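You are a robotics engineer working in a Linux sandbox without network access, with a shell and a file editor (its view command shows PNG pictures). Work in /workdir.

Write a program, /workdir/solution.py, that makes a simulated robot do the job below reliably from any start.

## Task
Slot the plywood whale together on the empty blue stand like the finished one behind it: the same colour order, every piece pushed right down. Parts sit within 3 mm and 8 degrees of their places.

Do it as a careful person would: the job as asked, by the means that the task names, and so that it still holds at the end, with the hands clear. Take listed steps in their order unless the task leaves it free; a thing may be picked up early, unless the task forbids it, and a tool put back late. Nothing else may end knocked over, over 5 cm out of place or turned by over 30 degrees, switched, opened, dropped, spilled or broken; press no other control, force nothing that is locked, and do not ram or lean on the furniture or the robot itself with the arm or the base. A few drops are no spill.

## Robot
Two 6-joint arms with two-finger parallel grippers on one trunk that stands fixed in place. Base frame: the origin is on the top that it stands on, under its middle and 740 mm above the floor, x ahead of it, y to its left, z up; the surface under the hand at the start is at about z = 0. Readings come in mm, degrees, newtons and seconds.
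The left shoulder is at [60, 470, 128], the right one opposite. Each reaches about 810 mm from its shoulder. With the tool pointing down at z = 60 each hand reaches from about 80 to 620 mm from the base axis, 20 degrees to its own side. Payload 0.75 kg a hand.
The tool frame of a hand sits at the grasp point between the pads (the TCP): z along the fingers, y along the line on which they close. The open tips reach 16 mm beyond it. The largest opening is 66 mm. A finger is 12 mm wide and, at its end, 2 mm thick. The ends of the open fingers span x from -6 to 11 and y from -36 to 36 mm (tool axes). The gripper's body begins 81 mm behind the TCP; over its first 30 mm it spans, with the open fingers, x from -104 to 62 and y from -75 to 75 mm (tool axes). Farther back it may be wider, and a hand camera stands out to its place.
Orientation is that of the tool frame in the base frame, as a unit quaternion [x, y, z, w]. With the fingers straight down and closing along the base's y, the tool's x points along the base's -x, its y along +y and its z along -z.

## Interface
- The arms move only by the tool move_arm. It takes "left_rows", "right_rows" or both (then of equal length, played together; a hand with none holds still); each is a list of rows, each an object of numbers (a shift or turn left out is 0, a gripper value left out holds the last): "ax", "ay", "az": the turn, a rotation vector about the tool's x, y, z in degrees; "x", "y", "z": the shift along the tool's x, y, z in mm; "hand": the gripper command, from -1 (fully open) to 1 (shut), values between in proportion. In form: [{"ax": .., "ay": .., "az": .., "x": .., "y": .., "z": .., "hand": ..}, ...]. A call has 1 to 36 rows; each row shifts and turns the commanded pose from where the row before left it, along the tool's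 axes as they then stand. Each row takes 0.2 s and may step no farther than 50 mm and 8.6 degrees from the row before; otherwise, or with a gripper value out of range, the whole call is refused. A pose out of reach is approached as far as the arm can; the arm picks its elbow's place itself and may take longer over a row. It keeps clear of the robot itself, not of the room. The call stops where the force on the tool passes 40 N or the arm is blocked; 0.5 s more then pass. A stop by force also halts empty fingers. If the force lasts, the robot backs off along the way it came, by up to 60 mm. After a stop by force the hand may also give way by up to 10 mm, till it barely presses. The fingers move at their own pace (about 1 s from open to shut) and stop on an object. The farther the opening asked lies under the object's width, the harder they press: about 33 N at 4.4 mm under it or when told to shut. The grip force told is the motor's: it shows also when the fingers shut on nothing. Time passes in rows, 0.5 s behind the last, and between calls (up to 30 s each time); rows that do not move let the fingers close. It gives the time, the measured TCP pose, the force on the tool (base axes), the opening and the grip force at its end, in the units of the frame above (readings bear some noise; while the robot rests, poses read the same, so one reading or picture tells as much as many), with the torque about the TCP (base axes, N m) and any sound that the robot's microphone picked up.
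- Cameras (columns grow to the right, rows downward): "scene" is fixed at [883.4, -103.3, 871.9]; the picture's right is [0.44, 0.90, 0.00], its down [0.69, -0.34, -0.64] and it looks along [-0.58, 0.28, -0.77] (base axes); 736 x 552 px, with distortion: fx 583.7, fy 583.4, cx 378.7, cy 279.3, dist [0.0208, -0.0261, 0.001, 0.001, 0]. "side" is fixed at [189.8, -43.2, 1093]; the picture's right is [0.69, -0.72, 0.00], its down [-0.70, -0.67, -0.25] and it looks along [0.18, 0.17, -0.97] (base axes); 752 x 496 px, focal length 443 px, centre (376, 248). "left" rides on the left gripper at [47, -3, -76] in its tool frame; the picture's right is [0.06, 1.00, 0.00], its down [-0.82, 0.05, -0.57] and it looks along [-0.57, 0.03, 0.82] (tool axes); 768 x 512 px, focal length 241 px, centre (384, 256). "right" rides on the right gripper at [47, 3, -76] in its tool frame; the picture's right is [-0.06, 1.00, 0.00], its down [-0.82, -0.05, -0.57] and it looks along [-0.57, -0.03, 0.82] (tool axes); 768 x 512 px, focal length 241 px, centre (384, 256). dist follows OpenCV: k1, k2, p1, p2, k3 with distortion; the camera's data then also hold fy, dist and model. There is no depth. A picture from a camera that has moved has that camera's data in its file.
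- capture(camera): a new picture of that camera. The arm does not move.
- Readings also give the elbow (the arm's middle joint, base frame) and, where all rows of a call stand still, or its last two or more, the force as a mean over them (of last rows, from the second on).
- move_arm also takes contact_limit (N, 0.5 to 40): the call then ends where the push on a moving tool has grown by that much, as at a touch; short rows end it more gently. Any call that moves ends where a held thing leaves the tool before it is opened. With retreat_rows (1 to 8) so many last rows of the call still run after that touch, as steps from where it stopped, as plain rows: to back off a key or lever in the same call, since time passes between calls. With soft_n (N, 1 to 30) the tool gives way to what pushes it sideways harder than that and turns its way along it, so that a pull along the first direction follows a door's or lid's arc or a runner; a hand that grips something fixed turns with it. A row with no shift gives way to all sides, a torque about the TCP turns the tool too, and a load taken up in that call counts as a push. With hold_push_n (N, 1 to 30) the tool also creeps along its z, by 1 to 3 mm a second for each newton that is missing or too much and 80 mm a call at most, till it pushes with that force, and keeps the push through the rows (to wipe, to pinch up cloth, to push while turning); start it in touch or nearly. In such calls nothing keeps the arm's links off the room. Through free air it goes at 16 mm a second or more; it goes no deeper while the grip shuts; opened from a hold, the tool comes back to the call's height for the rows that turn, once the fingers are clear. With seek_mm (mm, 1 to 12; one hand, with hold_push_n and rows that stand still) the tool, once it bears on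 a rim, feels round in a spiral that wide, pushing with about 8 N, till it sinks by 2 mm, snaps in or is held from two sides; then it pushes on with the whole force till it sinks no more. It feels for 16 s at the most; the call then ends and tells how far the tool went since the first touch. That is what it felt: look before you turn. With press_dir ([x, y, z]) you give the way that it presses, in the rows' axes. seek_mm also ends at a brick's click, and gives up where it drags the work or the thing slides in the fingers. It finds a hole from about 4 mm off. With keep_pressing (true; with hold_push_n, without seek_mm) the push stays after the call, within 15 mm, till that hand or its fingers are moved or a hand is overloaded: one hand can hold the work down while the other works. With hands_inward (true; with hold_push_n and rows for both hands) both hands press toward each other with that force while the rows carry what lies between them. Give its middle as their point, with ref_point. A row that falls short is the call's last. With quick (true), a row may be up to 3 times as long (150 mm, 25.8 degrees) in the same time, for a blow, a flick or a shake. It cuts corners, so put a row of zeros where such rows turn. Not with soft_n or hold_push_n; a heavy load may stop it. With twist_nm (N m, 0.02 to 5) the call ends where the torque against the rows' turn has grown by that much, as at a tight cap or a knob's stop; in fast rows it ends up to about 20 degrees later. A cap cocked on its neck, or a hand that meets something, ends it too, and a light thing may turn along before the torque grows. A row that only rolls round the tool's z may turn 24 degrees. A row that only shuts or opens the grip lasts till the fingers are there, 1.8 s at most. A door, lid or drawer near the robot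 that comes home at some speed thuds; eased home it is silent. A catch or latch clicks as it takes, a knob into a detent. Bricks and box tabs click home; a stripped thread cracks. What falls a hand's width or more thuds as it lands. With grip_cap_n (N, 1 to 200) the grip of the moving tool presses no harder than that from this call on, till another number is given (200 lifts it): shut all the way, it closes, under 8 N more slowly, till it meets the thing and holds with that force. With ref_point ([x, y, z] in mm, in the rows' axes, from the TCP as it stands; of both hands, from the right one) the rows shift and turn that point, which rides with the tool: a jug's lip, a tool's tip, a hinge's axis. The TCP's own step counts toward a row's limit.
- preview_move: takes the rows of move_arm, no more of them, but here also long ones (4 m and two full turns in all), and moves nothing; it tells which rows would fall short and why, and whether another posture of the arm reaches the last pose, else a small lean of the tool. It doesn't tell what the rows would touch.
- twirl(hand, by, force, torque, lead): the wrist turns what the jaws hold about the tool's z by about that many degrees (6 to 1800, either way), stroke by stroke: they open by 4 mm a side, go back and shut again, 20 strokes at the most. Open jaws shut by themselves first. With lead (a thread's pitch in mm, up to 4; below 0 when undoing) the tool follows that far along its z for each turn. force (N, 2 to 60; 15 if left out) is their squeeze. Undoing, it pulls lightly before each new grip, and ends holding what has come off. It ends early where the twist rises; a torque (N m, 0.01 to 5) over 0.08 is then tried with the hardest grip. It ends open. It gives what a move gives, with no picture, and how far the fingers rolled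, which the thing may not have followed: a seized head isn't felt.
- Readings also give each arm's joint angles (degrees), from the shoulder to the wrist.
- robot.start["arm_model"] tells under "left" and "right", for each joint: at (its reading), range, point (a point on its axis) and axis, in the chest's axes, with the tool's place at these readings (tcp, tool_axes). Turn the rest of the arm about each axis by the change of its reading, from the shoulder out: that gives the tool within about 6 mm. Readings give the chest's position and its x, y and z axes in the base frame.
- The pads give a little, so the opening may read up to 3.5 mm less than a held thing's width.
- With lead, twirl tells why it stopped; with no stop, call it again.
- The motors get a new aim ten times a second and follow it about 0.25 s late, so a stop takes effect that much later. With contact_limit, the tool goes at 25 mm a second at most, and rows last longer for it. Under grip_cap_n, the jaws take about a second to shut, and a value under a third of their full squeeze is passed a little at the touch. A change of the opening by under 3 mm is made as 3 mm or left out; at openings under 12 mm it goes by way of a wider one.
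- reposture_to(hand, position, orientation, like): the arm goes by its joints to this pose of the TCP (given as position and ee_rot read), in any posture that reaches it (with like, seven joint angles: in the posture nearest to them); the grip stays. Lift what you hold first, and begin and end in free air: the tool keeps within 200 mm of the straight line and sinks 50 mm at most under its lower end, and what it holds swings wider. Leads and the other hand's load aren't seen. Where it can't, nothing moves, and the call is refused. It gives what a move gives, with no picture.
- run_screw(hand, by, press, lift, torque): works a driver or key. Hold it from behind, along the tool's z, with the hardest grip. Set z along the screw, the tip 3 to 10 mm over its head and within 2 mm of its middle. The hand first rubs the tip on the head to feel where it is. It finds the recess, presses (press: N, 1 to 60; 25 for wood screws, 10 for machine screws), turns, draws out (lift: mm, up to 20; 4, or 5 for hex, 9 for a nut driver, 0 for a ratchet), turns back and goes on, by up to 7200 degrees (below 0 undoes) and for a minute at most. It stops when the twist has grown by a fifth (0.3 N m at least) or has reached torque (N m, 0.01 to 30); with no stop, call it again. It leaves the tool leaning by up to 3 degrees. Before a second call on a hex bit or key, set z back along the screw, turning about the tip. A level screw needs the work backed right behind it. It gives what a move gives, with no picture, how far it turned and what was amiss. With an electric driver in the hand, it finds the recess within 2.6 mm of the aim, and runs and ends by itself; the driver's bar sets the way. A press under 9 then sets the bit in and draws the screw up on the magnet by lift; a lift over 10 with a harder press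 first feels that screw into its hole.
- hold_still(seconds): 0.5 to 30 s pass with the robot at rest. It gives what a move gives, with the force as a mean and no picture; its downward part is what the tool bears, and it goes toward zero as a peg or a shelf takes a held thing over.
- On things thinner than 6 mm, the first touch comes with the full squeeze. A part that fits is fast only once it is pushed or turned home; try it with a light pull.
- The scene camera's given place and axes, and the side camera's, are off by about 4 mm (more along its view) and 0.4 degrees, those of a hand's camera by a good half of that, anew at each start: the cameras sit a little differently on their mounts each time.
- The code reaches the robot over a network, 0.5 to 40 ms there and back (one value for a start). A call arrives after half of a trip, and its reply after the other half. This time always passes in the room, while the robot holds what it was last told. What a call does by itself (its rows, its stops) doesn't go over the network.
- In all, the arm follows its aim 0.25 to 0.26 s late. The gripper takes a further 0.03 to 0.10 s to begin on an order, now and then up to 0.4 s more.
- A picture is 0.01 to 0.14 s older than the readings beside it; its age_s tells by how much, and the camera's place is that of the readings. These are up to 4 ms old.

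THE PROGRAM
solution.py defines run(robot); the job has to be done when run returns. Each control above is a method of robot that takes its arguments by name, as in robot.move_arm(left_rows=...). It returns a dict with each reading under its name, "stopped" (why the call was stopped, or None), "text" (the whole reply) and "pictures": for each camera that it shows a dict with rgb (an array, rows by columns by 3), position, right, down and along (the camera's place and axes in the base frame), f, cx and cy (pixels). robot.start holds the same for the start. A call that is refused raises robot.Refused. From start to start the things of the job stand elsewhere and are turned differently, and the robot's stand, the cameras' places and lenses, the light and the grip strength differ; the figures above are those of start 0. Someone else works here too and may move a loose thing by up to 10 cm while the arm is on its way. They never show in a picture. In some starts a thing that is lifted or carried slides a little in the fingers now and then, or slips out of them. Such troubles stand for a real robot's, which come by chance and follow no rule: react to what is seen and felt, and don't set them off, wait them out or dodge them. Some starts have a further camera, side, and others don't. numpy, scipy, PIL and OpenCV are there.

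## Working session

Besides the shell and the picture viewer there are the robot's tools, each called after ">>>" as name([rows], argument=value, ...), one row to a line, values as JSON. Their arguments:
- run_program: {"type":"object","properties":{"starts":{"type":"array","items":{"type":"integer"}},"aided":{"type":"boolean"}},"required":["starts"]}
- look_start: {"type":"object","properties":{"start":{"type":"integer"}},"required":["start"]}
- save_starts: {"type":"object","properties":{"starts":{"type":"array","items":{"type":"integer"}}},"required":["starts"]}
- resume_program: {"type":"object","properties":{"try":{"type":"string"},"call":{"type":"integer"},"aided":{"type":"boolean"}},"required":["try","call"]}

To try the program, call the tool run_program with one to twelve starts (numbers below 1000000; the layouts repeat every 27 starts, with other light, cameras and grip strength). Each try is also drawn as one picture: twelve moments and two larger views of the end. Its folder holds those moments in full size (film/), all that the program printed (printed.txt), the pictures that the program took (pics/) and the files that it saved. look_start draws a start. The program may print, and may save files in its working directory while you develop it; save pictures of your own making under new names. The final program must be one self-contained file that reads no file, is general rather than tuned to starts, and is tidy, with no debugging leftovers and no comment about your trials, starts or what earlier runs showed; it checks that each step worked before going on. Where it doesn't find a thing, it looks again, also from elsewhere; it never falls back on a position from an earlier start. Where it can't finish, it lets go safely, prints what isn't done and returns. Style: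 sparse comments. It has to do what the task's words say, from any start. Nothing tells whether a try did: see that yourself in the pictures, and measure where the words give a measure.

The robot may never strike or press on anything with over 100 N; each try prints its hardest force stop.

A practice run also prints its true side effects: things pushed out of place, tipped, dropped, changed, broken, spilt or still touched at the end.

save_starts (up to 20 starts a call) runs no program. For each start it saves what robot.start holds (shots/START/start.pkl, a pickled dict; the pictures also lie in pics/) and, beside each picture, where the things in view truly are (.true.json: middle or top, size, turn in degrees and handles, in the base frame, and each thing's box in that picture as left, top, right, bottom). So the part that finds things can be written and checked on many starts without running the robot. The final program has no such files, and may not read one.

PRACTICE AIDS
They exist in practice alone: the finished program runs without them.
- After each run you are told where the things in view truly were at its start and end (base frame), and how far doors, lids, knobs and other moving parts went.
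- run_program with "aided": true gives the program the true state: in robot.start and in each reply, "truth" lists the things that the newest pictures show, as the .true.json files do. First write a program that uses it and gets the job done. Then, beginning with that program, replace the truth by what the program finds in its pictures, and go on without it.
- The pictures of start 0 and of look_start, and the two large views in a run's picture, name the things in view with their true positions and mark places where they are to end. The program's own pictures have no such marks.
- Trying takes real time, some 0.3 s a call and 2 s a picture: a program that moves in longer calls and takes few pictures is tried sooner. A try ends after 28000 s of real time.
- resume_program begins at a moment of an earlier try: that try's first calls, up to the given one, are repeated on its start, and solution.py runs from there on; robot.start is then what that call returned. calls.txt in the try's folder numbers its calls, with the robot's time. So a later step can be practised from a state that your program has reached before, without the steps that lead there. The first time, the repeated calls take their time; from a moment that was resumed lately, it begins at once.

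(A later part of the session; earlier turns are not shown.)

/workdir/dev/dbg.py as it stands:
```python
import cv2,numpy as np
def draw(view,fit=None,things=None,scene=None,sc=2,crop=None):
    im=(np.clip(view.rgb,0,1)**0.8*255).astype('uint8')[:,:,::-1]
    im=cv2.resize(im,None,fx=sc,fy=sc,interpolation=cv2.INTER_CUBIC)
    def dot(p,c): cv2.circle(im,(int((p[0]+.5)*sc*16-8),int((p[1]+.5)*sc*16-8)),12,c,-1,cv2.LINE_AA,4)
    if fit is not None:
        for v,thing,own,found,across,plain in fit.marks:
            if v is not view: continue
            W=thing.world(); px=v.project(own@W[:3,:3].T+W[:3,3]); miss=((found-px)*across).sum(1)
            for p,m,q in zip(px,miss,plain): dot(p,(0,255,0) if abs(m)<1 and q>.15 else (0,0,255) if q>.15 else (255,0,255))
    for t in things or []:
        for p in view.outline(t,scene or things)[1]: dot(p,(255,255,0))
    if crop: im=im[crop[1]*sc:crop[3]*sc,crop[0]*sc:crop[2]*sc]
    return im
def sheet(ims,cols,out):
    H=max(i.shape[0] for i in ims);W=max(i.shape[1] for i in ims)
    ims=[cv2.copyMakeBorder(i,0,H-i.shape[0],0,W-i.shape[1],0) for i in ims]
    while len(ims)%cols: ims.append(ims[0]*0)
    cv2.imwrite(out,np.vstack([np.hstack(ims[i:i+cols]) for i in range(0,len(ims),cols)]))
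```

```bash
cd /workdir; cat src/e_arm.py src/f_plan.py
```

```text
# ---------------------------------------------------------------- arms

JOINT_LOW = np.array([-170, -95, 24, -168, 16, -168.0])
JOINT_HIGH = np.array([170, 66, 165, 168, 120, 168.0])
UPPER_ARM, FOREARM, HAND = np.array([60, 0, 300.0]), 300.0, 199.7
PAD = np.array([5.0, 0, 7.0])
WIDE, EMPTY = 66.0, 2.0
# along the tool's z: a finger's back and front, and how far its outside stands from the gap
FINGER = np.array([(-70, -21, 21, 28), (-55, -29, 30, 28), (-40, -25, 28, 26), (-20, -15, 18, 18), (0, -6, 14, 9), (16, 0, 11, 2)], float)
PALM = np.array([(x, y, -96, 20) for x in (-16, 6) for y in np.linspace(-60, 60, 7)]
                + [(x, y, z, 19) for x in (-103, -82, -60) for y in (-10, 10) for z in (-105, -126)]
                + [(52, y, -84, 14) for y in (-12, 12)] + [(36, 0, -100, 20)] + [(0, 0, z, 42) for z in (-135, -170, -205)], float)


def spin(axis, degrees):
    """Rotation matrices about y (1) or z (2) for an array of angles."""
    c, s = np.cos(np.radians(degrees)), np.sin(np.radians(degrees))
    R = np.zeros(np.shape(degrees) + (3, 3))
    i, j = (axis + 1) % 3, (axis + 2) % 3
    R[..., axis, axis], R[..., i, i], R[..., j, j], R[..., i, j], R[..., j, i] = 1, c, c, -s, s
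    return R


def hand_balls(gap):
    """Balls (centre and radius, tool frame) that fill the hand."""
    balls = []
    for z in (14, 9, 4, -2, -8, -15, -22, -30, -39, -49, -60, -72):
        back, front, out = (np.interp(z, FINGER[:, 0], FINGER[:, k]) for k in (1, 2, 3))
        inner = (16 - z) * 0.12
        r = max((out - inner) / 2, 1.5)
        count = int(np.ceil((front - back - 2 * r) / max(r, 4))) + 1
        balls += [(x, s * (gap / 2 + out - r), z, r) for x in np.linspace(back + r, front - r, count) for s in (-1, 1)]
    return np.vstack([balls, PALM])


class Chain(Thing):
    """An arm's tool frame on its base. Joints: waist, shoulder, elbow, forearm roll, wrist pitch, wrist roll."""

    def __init__(self, shoulder):
        super().__init__("arm", Thing("shoulder", pose=shift(*shoulder)))
        self.sign, self.q, self.offsets = -np.sign(shoulder[1]), np.zeros(6), np.zeros(6)
        self.known = (None, None)

    def world(self):
        key = self.q.tobytes() + self.offsets.tobytes() + self.parent.pose.tobytes()
        if key != self.known[0]:
            self.known = (key, self.tool(self.q))
        return self.known[1]

    def nudge(self, move):
        self.offsets = self.offsets + move

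    def lever(self):
        return self.jacobian(self.q)

    def links(self, q):
        """The axis of each joint, a point on it, and the tool's frame."""
        q, base = q + self.offsets, self.parent.pose
        waist = base[:3, :3] @ spin(2, self.sign * q[..., 0])
        upper = waist @ spin(1, q[..., 1])
        fore = upper @ spin(1, q[..., 2])
        wrist = fore @ spin(2, self.sign * q[..., 3]) @ spin(1, q[..., 4])
        elbow = base[:3, 3] + upper @ UPPER_ARM
        centre = elbow + fore[..., 2] * FOREARM
        T = np.zeros(q.shape[:-1] + (4, 4))
        T[..., :3, :3], T[..., :3, 3], T[..., 3, 3] = wrist @ spin(2, self.sign * q[..., 5]), centre + wrist[..., 2] * HAND, 1
        axes = [self.sign * waist[..., 2], upper[..., 1], upper[..., 1], self.sign * fore[..., 2], wrist[..., 1], self.sign * wrist[..., 2]]
        shoulder = np.broadcast_to(base[:3, 3], elbow.shape)
        return np.stack(axes, -2), np.stack([shoulder, shoulder, elbow, centre, centre, centre], -2), T

    def tool(self, q):
        return self.links(q)[2]

    def joints(self, T):
        """The joints for tool frames, with nan beyond reach."""
        T = inv(self.parent.pose) @ T
        w = T[..., :3, 3] - T[..., :3, 2] * HAND
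        d, upper = np.linalg.norm(w, axis=-1), np.linalg.norm(UPPER_ARM)
        crook = np.arctan2(UPPER_ARM[0], UPPER_ARM[2])
        with np.errstate(invalid="ignore"):
            elbow = np.degrees(np.arccos((d * d - upper ** 2 - FOREARM ** 2) / (2 * upper * FOREARM)) + crook)
            lift = np.degrees(np.arccos(w[..., 2] / d) - np.arccos((d * d + upper ** 2 - FOREARM ** 2) / (2 * d * upper)) - crook)
        waist = np.degrees(np.arctan2(w[..., 1], w[..., 0]))
        R = np.swapaxes(spin(2, waist) @ spin(1, lift + elbow), -1, -2) @ T[..., :3, :3]
        roll, pitch, twist = np.degrees([np.arctan2(R[..., 1, 2], R[..., 0, 2]), np.arccos(R[..., 2, 2].clip(-1, 1)),
                                         np.arctan2(R[..., 2, 1], -R[..., 2, 0])])
        return np.stack([self.sign * waist, lift, elbow, self.sign * roll, pitch, self.sign * twist], -1) - self.offsets

    def weight(self, q):
        """The torque (N m) that the arm's weight puts on each joint."""
        axes, points, T = self.links(q)
        shoulder, elbow, wrist = (points[..., k:k + 1, :] for k in (1, 2, 3))
        loads = [(7.8, 0.3 * shoulder + 0.7 * elbow, 2), (7.2, 0.45 * elbow + 0.55 * wrist, 4),
                 (8.8, (T @ [-15, 0, -115, 1])[..., None, :3], 6)]
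        return sum((np.cross(at - points, [0, 0, -newtons / 1000]) * axes).sum(-1) * (np.arange(6) < borne_by)
                   for newtons, at, borne_by in loads)

    def jacobian(self, q):
        """The tool's shift (mm) and turn (degrees) in its own axes for a degree of each joint."""
        axes, points, T = self.links(q)
        return np.hstack([np.radians(np.cross(axes, T[:3, 3] - points)) @ T[:3, :3], axes @ T[:3, :3]]).T

    def balls(self, q, hand):
        """Centres and radii of balls that fill the arm and the given hand."""
        _, points, T = self.links(q)
        shoulder, elbow, wrist = points[..., 1:2, :], points[..., 2:3, :], points[..., 3:4, :]
        t = np.linspace(0, 0.86, 7)[:, None]
        centres = [shoulder + (elbow - shoulder) * (t[4:] + 0.1), elbow + (wrist - elbow) * t,
                   hand[:, :3] @ np.swapaxes(T[..., :3, :3], -1, -2) + T[..., None, :3, 3]]
        return np.concatenate(centres, -2), np.r_[[70] * 3, 55, 48, [42] * 5, hand[:, 3]]


def joint_room(q):
    """Degrees to the nearest joint limit; negative beyond it."""
    return np.nan_to_num(np.minimum(q - JOINT_LOW, JOINT_HIGH - q), nan=-99).min(-1)


def fixtures(chains):
    """Balls that fill the mast and the arms' bases."""
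    balls = [(0, 0, 15, 55), (0, 0, 60, 44)] + [(-0.31 * (z - 70), 0, z, 27) for z in range(100, 900, 30)]
    for chain in chains:
        x, y, _ = chain.parent.pose[:3, 3]
        balls += [(x, y, 45, 74), (x, y, 115, 62), (x - 135, y, 20, 68)]
        balls += [(x + 88 * np.cos(a), y + 88 * np.sin(a), 5, 22) for a in np.radians(range(0, 360, 20))]
    return np.array(balls, float)


class Room:
    """What an arm has to keep away from."""

    def __init__(self, things, balls, floor, walls):
        self.solids = [(t.shape, inv(t.world() @ t.shape.place)) for t in things]
        self.balls, self.floor, self.walls = balls, floor, walls

    def clearance(self, centres, radii, far=60.0):
        """The least gap in each posture, up to far."""
        shape = centres.shape[:-1]
        points, radii = centres.reshape(-1, 3), np.broadcast_to(radii, shape).ravel()
        gap = np.minimum(np.min([points[:, 2] - self.floor, points[:, 0] - self.walls[0], self.walls[1] - points[:, 0]], axis=0) - radii, far)
        low = np.flatnonzero(points[:, 2] - radii < 420)
        for solid, back in self.solids:
            p = apply(back, points[low])
            near = np.maximum(np.maximum(solid.low - p[:, :2], p[:, :2] - solid.high).max(1), abs(p[:, 2]) - solid.half) - radii[low] < gap[low]
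            k = low[near]
            gap[k] = np.minimum(gap[k], solid.distance(apply(solid.place, p[near])) - radii[k])
        for part in np.array_split(np.arange(len(points)), len(points) // 4000 + 1):
            p = points[part]
            reach = self.balls[:, 3:] + radii.max() + far
            balls = self.balls[((self.balls[:, :3] > p.min(0) - reach) & (self.balls[:, :3] < p.max(0) + reach)).all(1)]
            if len(balls):
                gap[part] = np.minimum(gap[part], (cdist(p, balls[:, :3]) - balls[:, 3]).min(1) - radii[part])
        return gap.reshape(shape).min(-1)


def densify(chain, way, mm, degrees):
    """Points along straight joint moves, no farther apart than this at the tool."""
    out = [way[0]]
    for a, b in zip(way, way[1:]):
        T = chain.tool(np.linspace(a, b, 9))
        length = np.linalg.norm(np.diff(T[:, :3, 3], axis=0), axis=1).max() * 8
        angle = Rotation.from_matrix(np.swapaxes(T[:-1, :3, :3], 1, 2) @ T[1:, :3, :3]).magnitude().max() * 8
        count = int(max(length / mm, np.degrees(angle) / degrees, abs(b - a).max() / degrees / 1.3)) + 1
        out += list(np.linspace(a, b, count + 1)[1:])
    return np.array(out)


def find_way(chain, hand, room, start, goal, margin, rng):
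    """Joint waypoints that keep the margin, which may taper to what the two ends have."""
    def gaps(q):
        return room.clearance(*chain.balls(q, hand), far=margin + 1)

    ends = np.array([start, goal])
    end_gaps, end_points = gaps(ends), chain.tool(ends)[:, :3, 3]
    weights = np.array([1, 1, 1, 0.5, 0.5, 0.35])

    def free(a, b):
        q = densify(chain, [a, b], 12, 4)
        away = cdist(chain.tool(q)[:, :3, 3], end_points) + 2 * cdist(q * weights, ends * weights)
        need = np.minimum(margin, (end_gaps - 2 + 0.12 * away).min(1))
        return all((gaps(q[k::4]) >= need[k::4]).all() for k in (2, 0, 1, 3) if k < len(q))

    if free(start, goal):
        return [start, goal]
    trees = [[[start]], [[goal]]]
    for count in range(700):
        own, other = trees[count % 2], trees[1 - count % 2]
        branch = own[rng.integers(len(own))]
        T = chain.tool(branch[-1])
        if count < 120 or rng.random() < 0.5:
            q = chain.joints(shift(*rng.normal((0, 0, 70), 45)) @ T @ shift(z=-rng.uniform(0, 70)))
        else:
            q = branch[-1] + rng.normal(0, 20, 6) / weights
        if rng.random() < 0.4:
            q = q + (ends[1 - count % 2] - q) * rng.uniform(0, 0.6, 6)
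        if joint_room(q) < 0 or gaps(q) < margin or not free(branch[-1], q):
            continue
        own.append(branch + [q])
        for twig in sorted(other, key=lambda w: np.linalg.norm((w[-1] - q) * weights) + 15 * len(w))[:3]:
            if free(q, twig[-1]):
                way = own[-1] + twig[::-1]
                way = way[::-1] if count % 2 else way
                for k in range(len(way) - 2, 0, -1):
                    if free(way[k - 1], way[k + 1]):
                        del way[k]
                return way
    return None


class Stuck(Exception):
    """A step that didn't work."""


def reading(state, name):
    return frame(state[name + "_position"], Rotation.from_quat(state[name + "_ee_rot"]).as_matrix())


class Arm:
    """Moves one arm. Its aim is set off from the wanted joints by their sag and friction."""
    SAG = np.array([0, 0.13, 0.12, 0.5, 0.35, 0])
    FRICTION, FRICTION_BY_LOAD = np.array([0.12, 0.22, 0.25, 0.18, 0.17, 0.2]), np.array([0, 0.075, 0.05, 0, 0, 0])

    def __init__(self, name, robot, belief):
        self.name, self.robot, self.belief, start = name, robot, belief, robot.start
        shoulder = np.round(np.add(start["chest position"], start["arm_model"][name]["point"][1]))
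        self.told, self.chain = Chain(shoulder), Chain(shoulder)
        self.hand = Thing(name + " hand", self.chain)
        self.camera = Thing(name, self.hand, inv(reading(start, name)) @ camera_pose(start["pictures"][name]))
        belief.loosen(self.chain.parent, (4, 4, 2, 0.5, 0.5, 0.5))
        belief.loosen(self.chain, (0.8, 0.8, 1, 2.2, 2, 2))
        belief.loosen(self.camera, (1.8, 1.8, 2.2, 0.2, 0.2, 0.2))
        self.load, self.friction = None, self.FRICTION.copy()
        self.doubt = np.tile(np.diag([0.0, 0.01]), (6, 1, 1))
        self.read(start)
        self.guess_aim()

    def read(self, state):
        self.q = self.chain.q = self.told.joints(reading(state, self.name))
        self.gap = state[self.name + "_finger_gap"]
        self.belief.put(self.hand, self.chain, np.eye(4), (0.3, 0.3, 0.3, 0.1, 0.1, 0.1))

    def guess_aim(self):
        self.aim = self.q - self.SAG * self.told.weight(self.q)
        self.doubt[:, 0, 0] += 0.2

    def pose(self):
        return self.hand.world()

    def bulk(self):
        """Balls that fill the hand and its load, in the tool's frame."""
        if self.load is None:
            return hand_balls(self.gap)
        return np.vstack([hand_balls(self.gap), self.load.shape.balls(self.load.pose)])

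    def balls(self, q=None, hand=None):
        return np.column_stack(self.chain.balls(self.q if q is None else q, self.bulk() if hand is None else hand))

    def send(self, rows):
        for first in range(0, len(rows), 36):
            state = self.robot.move_arm(**{self.name + "_rows": rows[first:first + 36]})
            self.read(state)
            if state["stopped"]:
                self.guess_aim()
                raise Stuck(f"the {self.name} arm was stopped: {state['stopped']}")
        if self.load is not None and self.gap < EMPTY:
            raise Stuck(f"the {self.load.name} slipped out of the {self.name} hand")

    def follow(self, path, free=True):
        """Goes through the joint positions, one to a row, then eases off so that the joints don't creep."""
        start = self.q
        way = np.clip(np.diff(np.vstack([start, path]), axis=0) * len(path) / 0.08, -1, 1)
        load = self.told.weight(path)
        rests = path - self.SAG * load
        aims = rests + way * (self.friction + self.FRICTION_BY_LOAD * abs(load))
        T = self.told.tool(densify(self.told, np.vstack([self.aim, aims, aims[-1], aims[-1], rests[-1]]), 45, 8))
        self.aim = rests[-1]
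        self.send([dict(zip(("x", "y", "z", "ax", "ay", "az"), to_vec(inv(a) @ b).tolist())) for a, b in zip(T, T[1:])])
        self.doubt += np.diag([1, 0.04]) * (0.002 + (0.003 * np.linalg.norm(path[-1] - start)) ** 2)
        if free:
            self.learn(path[-1] - self.q, way[-1])

    def learn(self, miss, way):
        """Shares what each joint missed by between a wrong aim and its friction."""
        slopes = np.c_[np.ones(6), way] * (abs(way) > 0.9)[:, None]
        shared = (self.doubt @ slopes[..., None])[..., 0]
        gain = shared / ((slopes * shared).sum(1, keepdims=True) + 0.15 ** 2)
        self.doubt -= gain[:, :, None] * shared[:, None]
        miss = miss.clip(-1, 1)
        self.aim = self.aim - gain[:, 0] * miss
        self.friction = np.clip(self.friction + gain[:, 1] * miss, self.FRICTION - 0.2, self.FRICTION + 0.35)

    def travel(self, way):
        path = densify(self.chain, way, 3, 0.6)
        done, picks = 0, []
        for _ in path:
            done += min(int(min(done + 3, len(path) - done) ** 0.65), 10)
            if done >= len(path) - 1:
                break
            picks.append(done)
        self.follow(path[picks + [-1]])

    def line(self, goal, pace=6.0, free=True):
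        start = self.pose()
        move = to_vec(inv(start) @ goal)
        count = int(max(np.linalg.norm(move[:3]), 3 * np.linalg.norm(move[3:])) / pace) + 1
        shares = np.r_[np.arange(1, count), count - 0.35, count] / count
        path = self.chain.joints(np.array([start @ from_vec(move * share) for share in shares]))
        if joint_room(path).min() < -3:
            raise Stuck(f"the {self.name} arm can't reach")
        self.follow(path, free)

    def settle(self, goal, spots, within, tries=4):
        """Corrects till these spots of the tool's frame are near where the goal has them; height counts less."""
        for _ in range(tries):
            miss = (apply(self.pose(), spots) - apply(goal, spots)) * [1, 1, 0.4]
            if np.linalg.norm(miss, axis=-1).max() < within:
                return
            self.line(goal)

    def grip(self, gap):
        self.send([{"hand": float(np.clip(1 - gap / 33, -1, 1))}])

    def open_to(self, gap):
        if abs(self.gap - gap) > 3:
            self.grip(gap)


# ---------------------------------------------------------------- grasps and postures

Grasp = namedtuple("Grasp", "price frame width")
BACK_OFF = shift(z=-36)


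def opening(width):
    return min(width + 16, WIDE)


def pinch(spot, tilt):
    """The tool's frame on a plate's faces: pads at the spot, leaning by tilt, the camera on the side of x."""
    return shift(spot[0], 0, spot[1]) @ turn("y", 180 + tilt) @ turn("z", 180) @ shift(*-PAD)


def piece_grasps(shape):
    """Pinches near the top of a piece."""
    spots, grasps = shape.inner_points(1.0, 3), []
    for tilt, off_middle in itertools.product(range(-30, 91, 10), (1, 0)):
        s, c = np.sin(np.radians(tilt)), np.cos(np.radians(tilt))
        pad = spots[:, None] + np.array([(8, -4.5), (8, 4.5), (0, -6), (0, 6), (-11, 0)]) @ [[-s, -c], [c, -s]]
        depth, side = shape.outside(pad), pad[:, :4, 0] * np.sign(tilt + 1)
        cost = ((depth[:, :4] + 1).clip(0).sum(1) + 0.3 * abs(depth[:, 4] - 2) + 0.1 * abs(spots[:, 0]) - 0.12 * spots[:, 1]
                + 3 * off_middle * (8 - side.min(1)).clip(0))
        spot = spots[cost.argmin()]
        price = ((tilt - 35) / 30) ** 2 + abs(spot[0]) / 15
        grasps += [Grasp(price, turn("z", flip) @ pinch(spot, tilt), PLY) for flip in (0, 180)]
    return grasps


def body_grasps():
    """Pinches on the teeth between the body's slots."""
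    grasps = []
    for (x, *_, near), (beyond, _, far, _) in zip(SLOTS[:6], SLOTS[1:7]):
        spot = (x + beyond) / 2, (near + far) / 2 - 12
        for tilt, flip in itertools.product(range(-60, 61, 10), (0, 180)):
            price = ((tilt - 10) / 25) ** 2 + ((spot[0] - 5) / 35) ** 2
            grasps.append(Grasp(price, shift(spot[0]) @ turn("z", flip) @ pinch((0, spot[1]), tilt), PLY))
    return grasps


def edge_grasps(x, z, width):
    """Grasps by the fingertips across a plate that lies flat."""
    return [Grasp(6 + abs(tilt) / 10, shift(x, 0, z) @ turn("x", side + tilt) @ turn("z", roll) @ shift(-5.5, 0, -13.8 - abs(tilt) / 12), width)
            for side in (90, -90) for roll in (90, -90) for tilt in (0, -15, 15)]


def strain(arm, poses, gap, room, least):
    """A cost for going through the poses with fingers this wide; inf where it can't."""
    q = arm.chain.joints(np.array(poses))
    slack = joint_room(q).min()
    if slack < least:
        return np.inf
    clear = room.clearance(*arm.chain.balls(q, hand_balls(gap)), far=8).min()
    return np.inf if clear < least else (max(0, 16 - slack) / 8) ** 2 + ((8 - clear) / 4) ** 2


def hands_apart(held, wanted):
    """The least gap between the two hands of a handover."""
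    a, b = hand_balls(opening(held.width)), hand_balls(opening(wanted.width))
    return (cdist(apply(held.frame, a[:, :3]), apply(wanted.frame, b[:, :3])) - a[:, 3:] - b[:, 3]).min()


def meeting_place(giver, held, taker, wanted, room, rng):
    """A pose of the part in the air at which both arms can hold it; None if there is none."""
    count = 3000
    T = np.tile(np.eye(4), (count, 1, 1))
    lean = rng.normal(0, (0, 25, 18), (count, 3)) + rng.uniform(-180, 180, (count, 1)) * [1, 0, 0]
    lean[:, 1:] *= 1 if held.width == PLY else 3
    T[:, :3, :3] = Rotation.from_euler("ZYX", lean, degrees=True).as_matrix()
    T[:, :3, 3] = rng.uniform((130, -90, 250), (400, 90, 380), (count, 3)) - T[:, :3, :3] @ held.frame[:3, 3]
    q = [arm.chain.joints(T @ grasp.frame @ move) for arm, grasp in ((giver, held), (taker, wanted)) for move in (np.eye(4), BACK_OFF)]
    slack = np.min([joint_room(each) for each in q], axis=0)
    cost = -np.minimum(slack, 25) + 0.15 * np.linalg.norm(lean[:, 1:], axis=1) + 0.03 * (abs(q[0][:, 3:]) + abs(q[2][:, 3:])).sum(1)
    for k in [k for k in np.argsort(cost) if slack[k] > 4][:25]:
        one, other = giver.balls(q[0][k], PALM), taker.balls(q[2][k], PALM)
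        links = len(one) - len(PALM)
        gaps = cdist(one[:, :3], other[:, :3]) - one[:, 3:] - other[:, 3]
        if min(gaps[:links].min(), gaps[:, :links].min()) > 25 and min(room.clearance(b[:, :3], b[:, 3]) for b in (one, other)) > 45:
            return T[k]
    return None


def viewpoints(arm, points, rng, count, distances, heights):
    """Joints and camera frames from which the arm's camera has one of the points in front of its fingers."""
    around = np.c_[rng.uniform(-180, 180, count), 90 + rng.uniform(*heights, count), 180 + rng.normal(0, 25, count)]
    T = np.tile(np.eye(4), (count, 1, 1))
    T[:, :3, :3] = Rotation.from_euler("ZYZ", around, degrees=True).as_matrix()
    T[:, :3, 3] = rng.choice(np.atleast_2d(points), count) - T[:, :3, 2] * rng.uniform(*distances, (count, 1))
    T[:, :3, :3] = T[:, :3, :3] @ spin(1, rng.uniform(4, 34, count))
    T = T @ shift(*-arm.camera.pose[:3, 3])
    q = arm.chain.joints(T)
    good = joint_room(q) > 3
    return q[good], T[good] @ arm.camera.pose
```

```bash
cd /workdir; cat src/g_cell.py src/h_survey.py; cat dev/v4.py dev/base.py
```

```text
# ---------------------------------------------------------------- moving and looking

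PARKED = np.array([5, -35, 115, 0, 80, 0.0])
EFFORT = np.array([1, 1, 1, 0.5, 0.5, 0.35])
TALLEST, WALLS = 185.0, (-200.0, 600.0)
# how far a thing may lie from where it is believed to be (mm and degrees, along and about its axes)
ON_TABLE = np.array([1, 1, 0, 0, 0, 0.4])
IN_GROOVE = np.array([1.0, 0.3, 0.2, 1.0, 0.7, 0.6])
IN_HAND = np.array([1.5, 0.2, 1.5, 0.6, 3.0, 0.6])
BY_EDGES = np.array([2, 0.5, 1.5, 2, 6, 3])
IN_SLOT = np.array([0.3, 0.3, 2.0, 0.8, 0.8, 1.0])
IN_STAND = np.array([0.3, 0.2, 0.2, 1.0, 0.15, 0.2])
FALLEN = np.array([4, 3, 4, 8, 4, 8])


class Cell:
    """The arms, the cameras, and the things whose places are known."""

    def __init__(self, robot):
        self.robot, self.belief, self.rng = robot, Belief(), np.random.default_rng(0)
        self.arms = [Arm(name, robot, self.belief) for name in ("left", "right")]
        self.fixtures = fixtures([arm.told for arm in self.arms])
        self.balance = {name: table_balance(picture["rgb"]) for name, picture in robot.start["pictures"].items()}
        self.fixed = [Thing(name, pose=camera_pose(robot.start["pictures"][name])) for name in ("scene", "side") if name in self.balance]
        for camera in self.fixed:
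            self.belief.loosen(camera, (4, 4, 7, 0.4, 0.4, 0.4))
        self.scene, self.floor, self.walls = [], TALLEST - 30, WALLS

    def other(self, arm):
        return self.arms[arm is self.arms[0]]

    def holder(self, thing):
        return next((arm for arm in self.arms if thing.rides_on(arm.hand)), None)

    def group(self, *roots):
        return [t for t in self.scene if any(t.rides_on(root) for root in roots)]

    def roots(self):
        return [t for t in self.scene if t.parent is None]

    def room(self, arm=None, but=None, balls=()):
        """What is in an arm's way; without an arm, what is in the way of both."""
        things = [t for t in self.scene if t is not but and self.holder(t) is None]
        balls = [self.fixtures, *balls] + ([] if arm is None else [self.other(arm).balls()])
        return Room(things, np.vstack(balls), self.floor, self.walls)

    def go(self, arm, q, margin=22):
        """Travels through free air; parks the other arm if it is in the way."""
        if joint_room(q) < -3:
            raise Stuck(f"the {arm.name} arm can't reach")
        for _ in range(2):
            room = self.room(arm)
            if room.clearance(*arm.chain.balls(q, arm.bulk())) > 1:
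                way = find_way(arm.chain, arm.bulk(), room, arm.q, q, margin, self.rng)
                if way is not None:
                    return arm.travel(way)
            if q is not PARKED:
                self.park(self.other(arm))
            margin *= 0.6
        raise Stuck(f"no way for the {arm.name} arm")

    def park(self, arm):
        if abs(arm.q - PARKED).max() > 5:
            self.go(arm, PARKED)

    def capture(self, camera):
        picture = self.robot.capture(camera=camera.name)["pictures"][camera.name]
        balls = np.vstack([self.fixtures] + [arm.balls(hand=hand_balls(arm.gap)) for arm in self.arms])
        return View(picture, camera, balls, self.balance[camera.name])

    def match(self, views, subjects):
        coarse = [view for view in views if subjects and self.belief.spread(view.camera)[3:].max() > 0.8]
        return Fit(self.belief, views, self.group(*subjects), self.scene, coarse)

    def slack(self, thing):
        """The plane in which a thing may have been shifted, how far, and how loosely it then lies."""
        arm = self.holder(thing)
        if arm is None:
            return on_table(*thing.world()[:2, 3], 0), ((125, 125), 45, 4), FALLEN if thing.shape.upright else 4 * ON_TABLE, np.eye(4)
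        pad = inv(thing.pose) @ shift(*PAD)
        plane = thing.world() @ shift(pad[0, 3], 0, pad[2, 3]) @ turn("x", 90)
        return plane, ((18, 18), 60, 1.5), IN_HAND if arm.gap < 2 * PLY else BY_EDGES, pad

    def look(self, cameras, *subjects):
        """Corrects the belief by new pictures. What doesn't lie on its edges is sought nearby; what is gone is forgotten."""
        views = [self.capture(camera) for camera in cameras]
        before = self.belief.remember()
        fit = self.match(views, subjects)
        for subject in subjects:
            group = self.group(subject)
            share, count = fit.support(*group)
            if count < 25 or share > 0.72:
                continue
            after, rest = self.belief.remember(), [s for s in subjects if s is not subject and s in self.scene]
            self.belief.recall(before)
            self.match(views, rest)
            plane, sweep, give, about = self.slack(subject)
            score, move = Hunt(views, [t for t in self.scene if t not in group]).sweep(group, plane, *sweep)
            pose = subject.pose @ inv(subject.world()) @ move @ subject.world()
            self.belief.recall(before)
            self.belief.put(subject, subject.parent, pose, give, about)
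            moved, anew = self.belief.remember(), self.match(views, rest + [subject])
            if score > 0.2 and anew.support(*group)[0] > max(share + 0.15, 0.55) and anew.support(*group)[1] > 25:
                before, fit = moved, anew
            else:
                self.belief.recall(after)
                if share < 0.3 and self.holder(subject) is None and self.gone(views, group):
                    self.forget(subject)
                    self.belief.recall(before)
                    fit = self.match(views, rest)
        return views, fit

    def gone(self, views, things):
        """Whether the pictures show the places of the things, and not their colours."""
        like = np.concatenate([view.showing(thing, self.scene, thing.colour) for view in views for thing in things])
        return len(like) > 12 and like.mean() < 0.2

    def forget(self, thing):
        self.scene = [t for t in self.scene if not t.rides_on(thing)]
        self.floor = TALLEST - 30 if thing.parent is None else self.floor

    def blind_eye(self, arm, pose, balls=()):
        """What the arm's camera would see at this pose, past its open fingers and other balls."""
        hand = hand_balls(WIDE)
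        hand[:, :3] = apply(pose @ inv(arm.camera.pose), hand[:, :3])
        return Eye(self.robot.start["pictures"][arm.name], Thing("eye", pose=pose), np.vstack([hand, *balls]))

    def free_viewpoints(self, arm, points, distances):
        q, cameras = viewpoints(arm, points, self.rng, 1500, distances, (30, 85))
        free = np.flatnonzero(self.room(arm).clearance(*arm.chain.balls(q[:250], hand_balls(WIDE))) > 45)[:80]
        return q[free], cameras[free]


# ---------------------------------------------------------------- finding the things

class Part(Thing):
    """A part of the whale. It has seats on its host; gates are the heights over them at which it meshes."""

    def __init__(self, name, shape, colour, host, pinches, across):
        super().__init__(name, shape=shape, colour=colour)
        self.host, self.pinches, self.seats, self.gates = host, pinches, [], []
        self.grasps = pinches + [grasp for place in across for grasp in edge_grasps(*place)]

    def assign(self, slot, depth):
        self.seats = [in_slot(slot, depth) @ turn("z", flip) for flip in (0, 180)]
        self.gates = [max(slot[2:]) - slot[1] + depth, depth]

    def offset(self):
        """How it lies against the nearest of its seats."""
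        moves = [to_vec(inv(self.host.world() @ seat) @ self.world()) for seat in self.seats]
        return min(moves, key=lambda move: abs(move[3:]).max())


class Table(Cell):
    """Finds the kit and reads the finished model."""
    SPOTS = np.mgrid[-250:551:80, -480:481:80, 40:41].reshape(3, -1).T

    def __init__(self, robot):
        super().__init__(robot)
        self.stand, self.model = Thing("stand", shape=STAND, colour="blue"), Thing("model", shape=STAND, colour="blue")
        self.rail = Thing("rail", shape=RAIL, colour="wood")
        self.blocks = [Thing("block", shape=BLOCK, colour="wood") for _ in range(2)]
        self.body = Part("body", BODY, "teal", self.stand, body_grasps(), [((a + b) / 2, 26, b - a) for a, b in TABS])
        self.body.parent, self.body.pose, self.body.gates = self.rail, IN_RAIL, [STAND_TOP - ON_STAND[2, 3]]
        self.spout = Part("spout", PIECES[0], "white", self.body, piece_grasps(PIECES[0]), [(0, 24, 30)])
        self.tail = Part("tail", PIECES[-1], "teal", self.body, piece_grasps(PIECES[-1]), [(0, 20, 34)])
        self.ribs = [Part(colour + " rib", shape, colour, self.body, piece_grasps(shape), [(0, 0.36 * height, width)])
                     for shape, (colour, (width, height)) in zip(PIECES[1:], RIB_SIZES.items())]
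        self.spout.assign(SLOTS[0], DEPTHS[0])
        self.tail.assign(SLOTS[-1], DEPTHS[-1])
        self.parts = [self.body, *self.ribs, self.spout, self.tail]
        back = Thing("model's body", self.model, ON_STAND, BODY, "teal")
        self.model_parts = [back] + [Thing("model's piece", back, in_slot(slot, depth), shape, colour) for slot, depth, shape, colour
                                     in zip(SLOTS, DEPTHS, PIECES, ["white"] + ["rib"] * 6 + ["teal"])]
        self.colour_votes = np.zeros((6, 6))

    def holders(self):
        return [self.stand, self.rail, *self.blocks, self.model]

    def riders(self, root):
        return [t for t in self.parts + self.model_parts if t.rides_on(root) and t is not root and not self.is_loose(t)]

    def is_loose(self, thing):
        return thing in self.parts[1:] and thing.parent is not self.body

    def accept(self, view, group, parent, pose, give):
        """Takes the first of the group to be at this pose if the picture's edges bear that out."""
        before, thing = self.belief.remember(), group[0]
        state = dict(vars(thing))
        self.belief.put(thing, parent, pose, give)
        self.scene += group
        share, count = Fit(self.belief, [view], group, self.scene).support(*group)
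        if share > 0.6 and count > 12:
            return True
        self.belief.recall(before)
        vars(thing).update(state)
        self.scene = self.scene[:-len(group)]
        return False

    def find_holder(self, view, root):
        group = [root] + self.riders(root)
        root.pose = shift(150, 0)
        score, move = Hunt([view], self.scene).sweep(group, root.pose, (470, 600), 180 if len(group) > 1 else 90, 7)
        if score > (0.7 if group == [self.stand] else 0.3) and self.accept(view, group, None, move @ root.pose, 7 * ON_TABLE):
            if root is self.model:
                self.walls = WALLS if root.pose[0, 3] > 200 else (WALLS[0], np.inf)
            if group == [self.stand]:
                self.body.seats = []

    def free_grooves(self):
        grooves = [(block, groove) for block in self.blocks if block in self.scene for groove in GROOVES]
        return [(block, groove) for block, groove in grooves
                if not any(t.parent is block and abs(t.pose[0, 3] - groove[0, 3]) < 20 for t in self.scene)]

    def find_part(self, view, part):
        """Seeks a part where it can stand, and then lying anywhere."""
        places = [(self.rail, IN_RAIL @ turn("z", flip)) for flip in (0, 180)] if part is self.body else self.free_grooves()
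        places = [(parent, pose, IN_GROOVE * [3, 3, 1, 1, 1, 2]) for parent, pose in places + [(part.host, seat) for seat in part.seats[:1]]]
        hunt, options = Hunt([view], self.scene), []
        for parent, pose, give in places:
            if parent in self.scene:
                ghost = Thing("ghost", parent, pose, part.shape, part.colour)
                options.append((hunt.sweep([ghost], ghost.world(), (6, 6), 0, 3)[0], parent, pose, give))
        if self.floor == 0:
            for side in (90, -90) if part is self.body else (90,):
                ghost = Thing("ghost", None, shift(150, 0, PLY / 2) @ turn("x", side) @ shift(*-part.shape.middle), part.shape, part.colour)
                score, move = hunt.sweep([ghost], shift(150, 0), (470, 600), 180, 5)
                options.append((score - 0.25, None, move @ ghost.pose, FALLEN))
        for score, parent, pose, give in sorted(options, key=lambda option: -option[0])[:2]:
            if score > 0.15 and self.accept(view, [part], parent, pose, give):
                return

    def read_colours(self, view):
        ribs = self.model_parts[2:8]
        for votes, rib in zip(self.colour_votes, ribs):
            like = np.array([view.showing(rib, self.scene, colour) for colour in RIB_SIZES])
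            votes += like.sum(1) / (like.shape[1] + 4)
        slots, colours = linear_sum_assignment(-self.colour_votes)
        rivals = self.colour_votes.copy()
        rivals[slots, colours] = 0
        if (self.colour_votes[slots, colours] - rivals.max(1)).min() > 0.2:
            for slot, colour in zip(slots, colours):
                self.ribs[colour].assign(SLOTS[slot + 1], DEPTHS[colour + 1])
                ribs[slot].colour = self.ribs[colour].colour

    def read_slots(self, view):
        """The stand's longer slot takes the tab under the head."""
        spots = [[(x + dx, dy, STAND_TOP) for dx in (-2, 0, 2) for dy in (-1, 0, 1)] for x in (-70, 70, -52, 52, -88, 88)]
        points = apply(self.stand.world(), spots)
        px, clear = view.project(points)
        if clear.all() and np.isinf(view.first_hits(points.reshape(-1, 3), [t for t in self.scene if t is not self.stand])).all():
            light = sample(view.rgb, px).mean((1, 2))
            one, other, *middles = light[:4] / light[[4, 5, 4, 5]]
            if max(*middles, min(one, other)) < 0.7 and max(one, other) > 0.85:
                self.body.seats = [turn("z", 0 if one < other else 180) @ ON_STAND]

    def identify(self, view):
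        for root in self.holders():
            if root not in self.scene and (root is not self.rail or self.body.parent is root):
                self.find_holder(view, root)
        if all(root in self.scene for root in self.holders() if root is not self.rail or self.body.parent is root):
            self.floor = 0.0
        for part in self.parts * 2:
            if part not in self.scene and (part is not self.body or self.floor == 0):
                self.find_part(view, part)
        if self.model in self.scene and not self.ribs[0].seats:
            self.read_colours(view)
        if self.stand in self.scene and not self.body.seats:
            self.read_slots(view)

    def questions(self):
        """Spots at which there is still something to find out."""
        if self.floor > 0:
            return self.SPOTS
        spots = []
        if any(part not in self.scene for part in self.parts):
            spots += [apply(block.world() @ groove, (0, 0, 50)) for block, groove in self.free_grooves()]
            spots += list(self.SPOTS[(abs(self.SPOTS[:, :2] - self.lost_at).max(1) < 250)]) if self.lost_at is not None else []
        if not self.ribs[0].seats:
            spots += [apply(self.model.world(), (0, 0, 100))]
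        if not self.body.seats:
            spots += [apply(self.stand.world(), (x, 0, STAND_TOP)) for x in (-88, 88)]
        return np.array(spots)

    def survey(self, lost_at=None):
        """Looks, from one place after another, till all is found and read."""
        self.lost_at, cameras, earlier = lost_at, list(self.fixed), []
        for _ in range(14):
            if not cameras:
                cameras = [self.next_view(self.questions(), earlier)]
            camera = cameras.pop(0)
            view = self.look([camera], *self.roots())[0][0]
            self.identify(view)
            if not len(self.questions()):
                return
            view.camera, view.maps = Thing("earlier", pose=camera.world()), {}
            earlier.append(view)
        missing = [t.name for t in self.holders() + self.parts if t not in self.scene]
        raise Stuck("can't find the " + ", ".join(missing) if missing else "can't read the model's colours or the stand's slots")

    def next_view(self, spots, earlier):
        """Brings a free hand to where it sees the spots that were seen least."""
        def near(eye):
            return eye.project(spots)[1] * np.minimum(350 / np.linalg.norm(spots - eye.camera.pose[:3, 3], axis=1), 1) ** 2

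        need, options = np.prod([1 - 0.8 * near(view) for view in earlier], axis=0), []
        for arm in self.arms:
            eye = self.blind_eye(arm, np.eye(4))
            for q, eye.camera.pose in zip(*self.free_viewpoints(arm, spots, (230, 450))):
                fresh = min([np.linalg.norm(view.camera.pose[:3, 3] - eye.camera.pose[:3, 3]) for view in earlier] + [250]) / 250
                options.append((fresh * (need @ near(eye)) / need.sum() / (1 + np.linalg.norm((q - arm.q) * EFFORT) / 300), arm, q))
        options = [option for option in options if option[1].load is None]
        if not options:
            raise Stuck("no place to look from")
        _, arm, q = max(options, key=lambda option: option[0])
        arm.open_to(WIDE)
        self.go(arm, q, 40)
        return arm.camera

    def calibrate(self, arm):
        """Looks at the things from the postures in which the hand's true place is least known."""
        def doubt(q):
            arm.chain.q = q
            spread = self.belief.spread(arm.hand, self.stand)
            arm.chain.q = arm.q
            return np.log(spread ** 2 @ [1, 1, 1, 4, 4, 4]) - np.linalg.norm((q - arm.q) * EFFORT) / 200

        block = min(self.blocks, key=lambda b: np.linalg.norm(b.pose[:3, 3] - arm.chain.parent.pose[:3, 3]))
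        arm.open_to(WIDE)
        for target in (self.stand, block, self.body, block, self.stand):
            postures = self.free_viewpoints(arm, apply(target.world(), target.shape.middle), (210, 300))[0]
            if len(postures):
                self.go(arm, max(postures, key=doubt), 40)
                self.look([arm.camera], *self.roots())
                if len(self.questions()):
                    self.survey()
exec(open('dev/base.py').read())
class R:
    def capture(s,camera): return {'pictures':s.start['pictures']}
for n in map(int,sys.argv[1:]):
    r=R(); r.start=pickle.load(open(f'shots/{n}/start.pkl','rb')); TR=tab.truth(n); J=Table(r); t=time.time(); J.lost_at=None; out=[]
    for cam in J.fixed[:1 if os.environ.get('ONE') else 2]+[a.camera for a in J.arms]:
        had=list(J.scene); v=J.look([cam],*J.roots())[0][0]; J.identify(v)
        out.append(cam.name[:2]+':'+''.join(x.name[0].upper() if x in J.holders() else x.name[0] for x in J.scene if x not in had and "'" not in x.name)+('+c' if J.ribs[0].seats else '')+('+s' if J.body.seats else ''))
        if not len(J.questions()): break
    errs=[]
    for x in J.scene:
        if "'" in x.name: continue
        c=[(np.linalg.norm(apply(x.world(),x.shape.middle)-t_['centre']),t_['yaw']) for k,t_ in TR.items() if x.name.split()[0] in k and (x.name!='blue rib' or 'rib' in k)]
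        if c and x is not J.model and min(c)[0]>22: errs.append('%s %.0f'%(x.name,min(c)[0]))
        if c and x is J.stand and J.body.seats and abs((heading(x.world()@J.body.seats[0])-min(c)[1]+180)%360-180)>5: errs.append('DIRECTION')
        if c and x is J.body and abs((heading(x.world())-min(c)[1]+180)%360-180)>5: errs.append('BODYDIR')
    if J.ribs[0].seats and (np.diff([x.seats[0][0,3] for x in J.ribs])<0).any(): errs.append('ORDER')
    print(n,' '.join(out),'MISSING',[x.name for x in J.holders()+J.parts if x not in J.scene],errs,'%.0fs'%(time.time()-t),flush=True)
import sys,pickle,time,glob,os,re; sys.path.insert(0,'/workdir/dev'); import tab
exec(''.join(open(f).read() for f in sorted(glob.glob('/workdir/src/[a-i]_*.py')))); exec(open('/workdir/dev/trace.py').read())
from PIL import Image
from dbg import sheet
class Rec:
    def __init__(s,run):
        s.dir=f'/workdir/runs/{run}'; s.log,s.shots,s.start,s.balance=pickle.load(open(s.dir+'/rec.pkl','rb'))[:4]; s.text=open(s.dir+'/log.txt').read()
        fs=[f for f in sorted(glob.glob(s.dir+'/pics/*.png'),key=lambda f:int(os.path.basename(f).split('_')[0])) if '/000_' not in f]; cs=[i+1 for i,x in enumerate(s.log) if x[3]]; s.files=dict(zip(cs,fs))
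    def picture(s,call,cam):
        for c in range(call,call-4,-1):
            if cam in s.log[c-1][3]:
                p=dict(s.log[c-1][3][cam]); p['rgb']=np.array(Image.open(s.files[c]).convert('RGB')); return p
    def shot(s,call): return next(x for x in s.shots if x[0]==call)
    def view(s,call,cam):
        _,cams,C,W,A,part=s.shot(call)
        balls=np.vstack([np.c_[apply(T,hand_balls(max(g,6))[:,:3]),hand_balls(max(g,6))[:,3]] for q,g,T in A.values()])
        return View(s.picture(call,cam),Thing(cam,pose=C[cam]),balls,s.balance[cam]),W
    def shows(s): return [(int(a)+1,b) for a,b in re.findall(r'(\d+) +SHOW (\w+)',s.text)]
def rect(v,T,x0,x1,z0,z1,sc,y=0,flat=False,grid=10):
    X,Z=np.meshgrid(np.arange(x0,x1,1/sc)+.5/sc,np.arange(z1,z0,-1/sc)-.5/sc)
    px=v.project(apply(T,np.stack([X,Z,X*0+y] if flat else [X,X*0+y,Z],-1)))[0]
    im=(np.clip(sample(v.rgb,px),0,1)**.7*255).astype('uint8')[:,:,::-1].copy(); o=im.copy()
    for x in range(int(np.ceil(x0/grid))*grid,x1,grid): cv2.line(o,(int((x-x0)*sc),0),(int((x-x0)*sc),9999),(0,0,0),1); cv2.putText(im,str(x),(int((x-x0)*sc)+2,12),0,.4,(0,0,255))
    for z in range(int(np.ceil(z0/grid))*grid,z1,grid): cv2.line(o,(0,int((z1-z)*sc)),(9999,int((z1-z)*sc)),(0,0,0),1); cv2.putText(im,str(z),(2,int((z1-z)*sc)-2),0,.4,(0,0,255))
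    return cv2.addWeighted(im,.75,o,.25,0)
```

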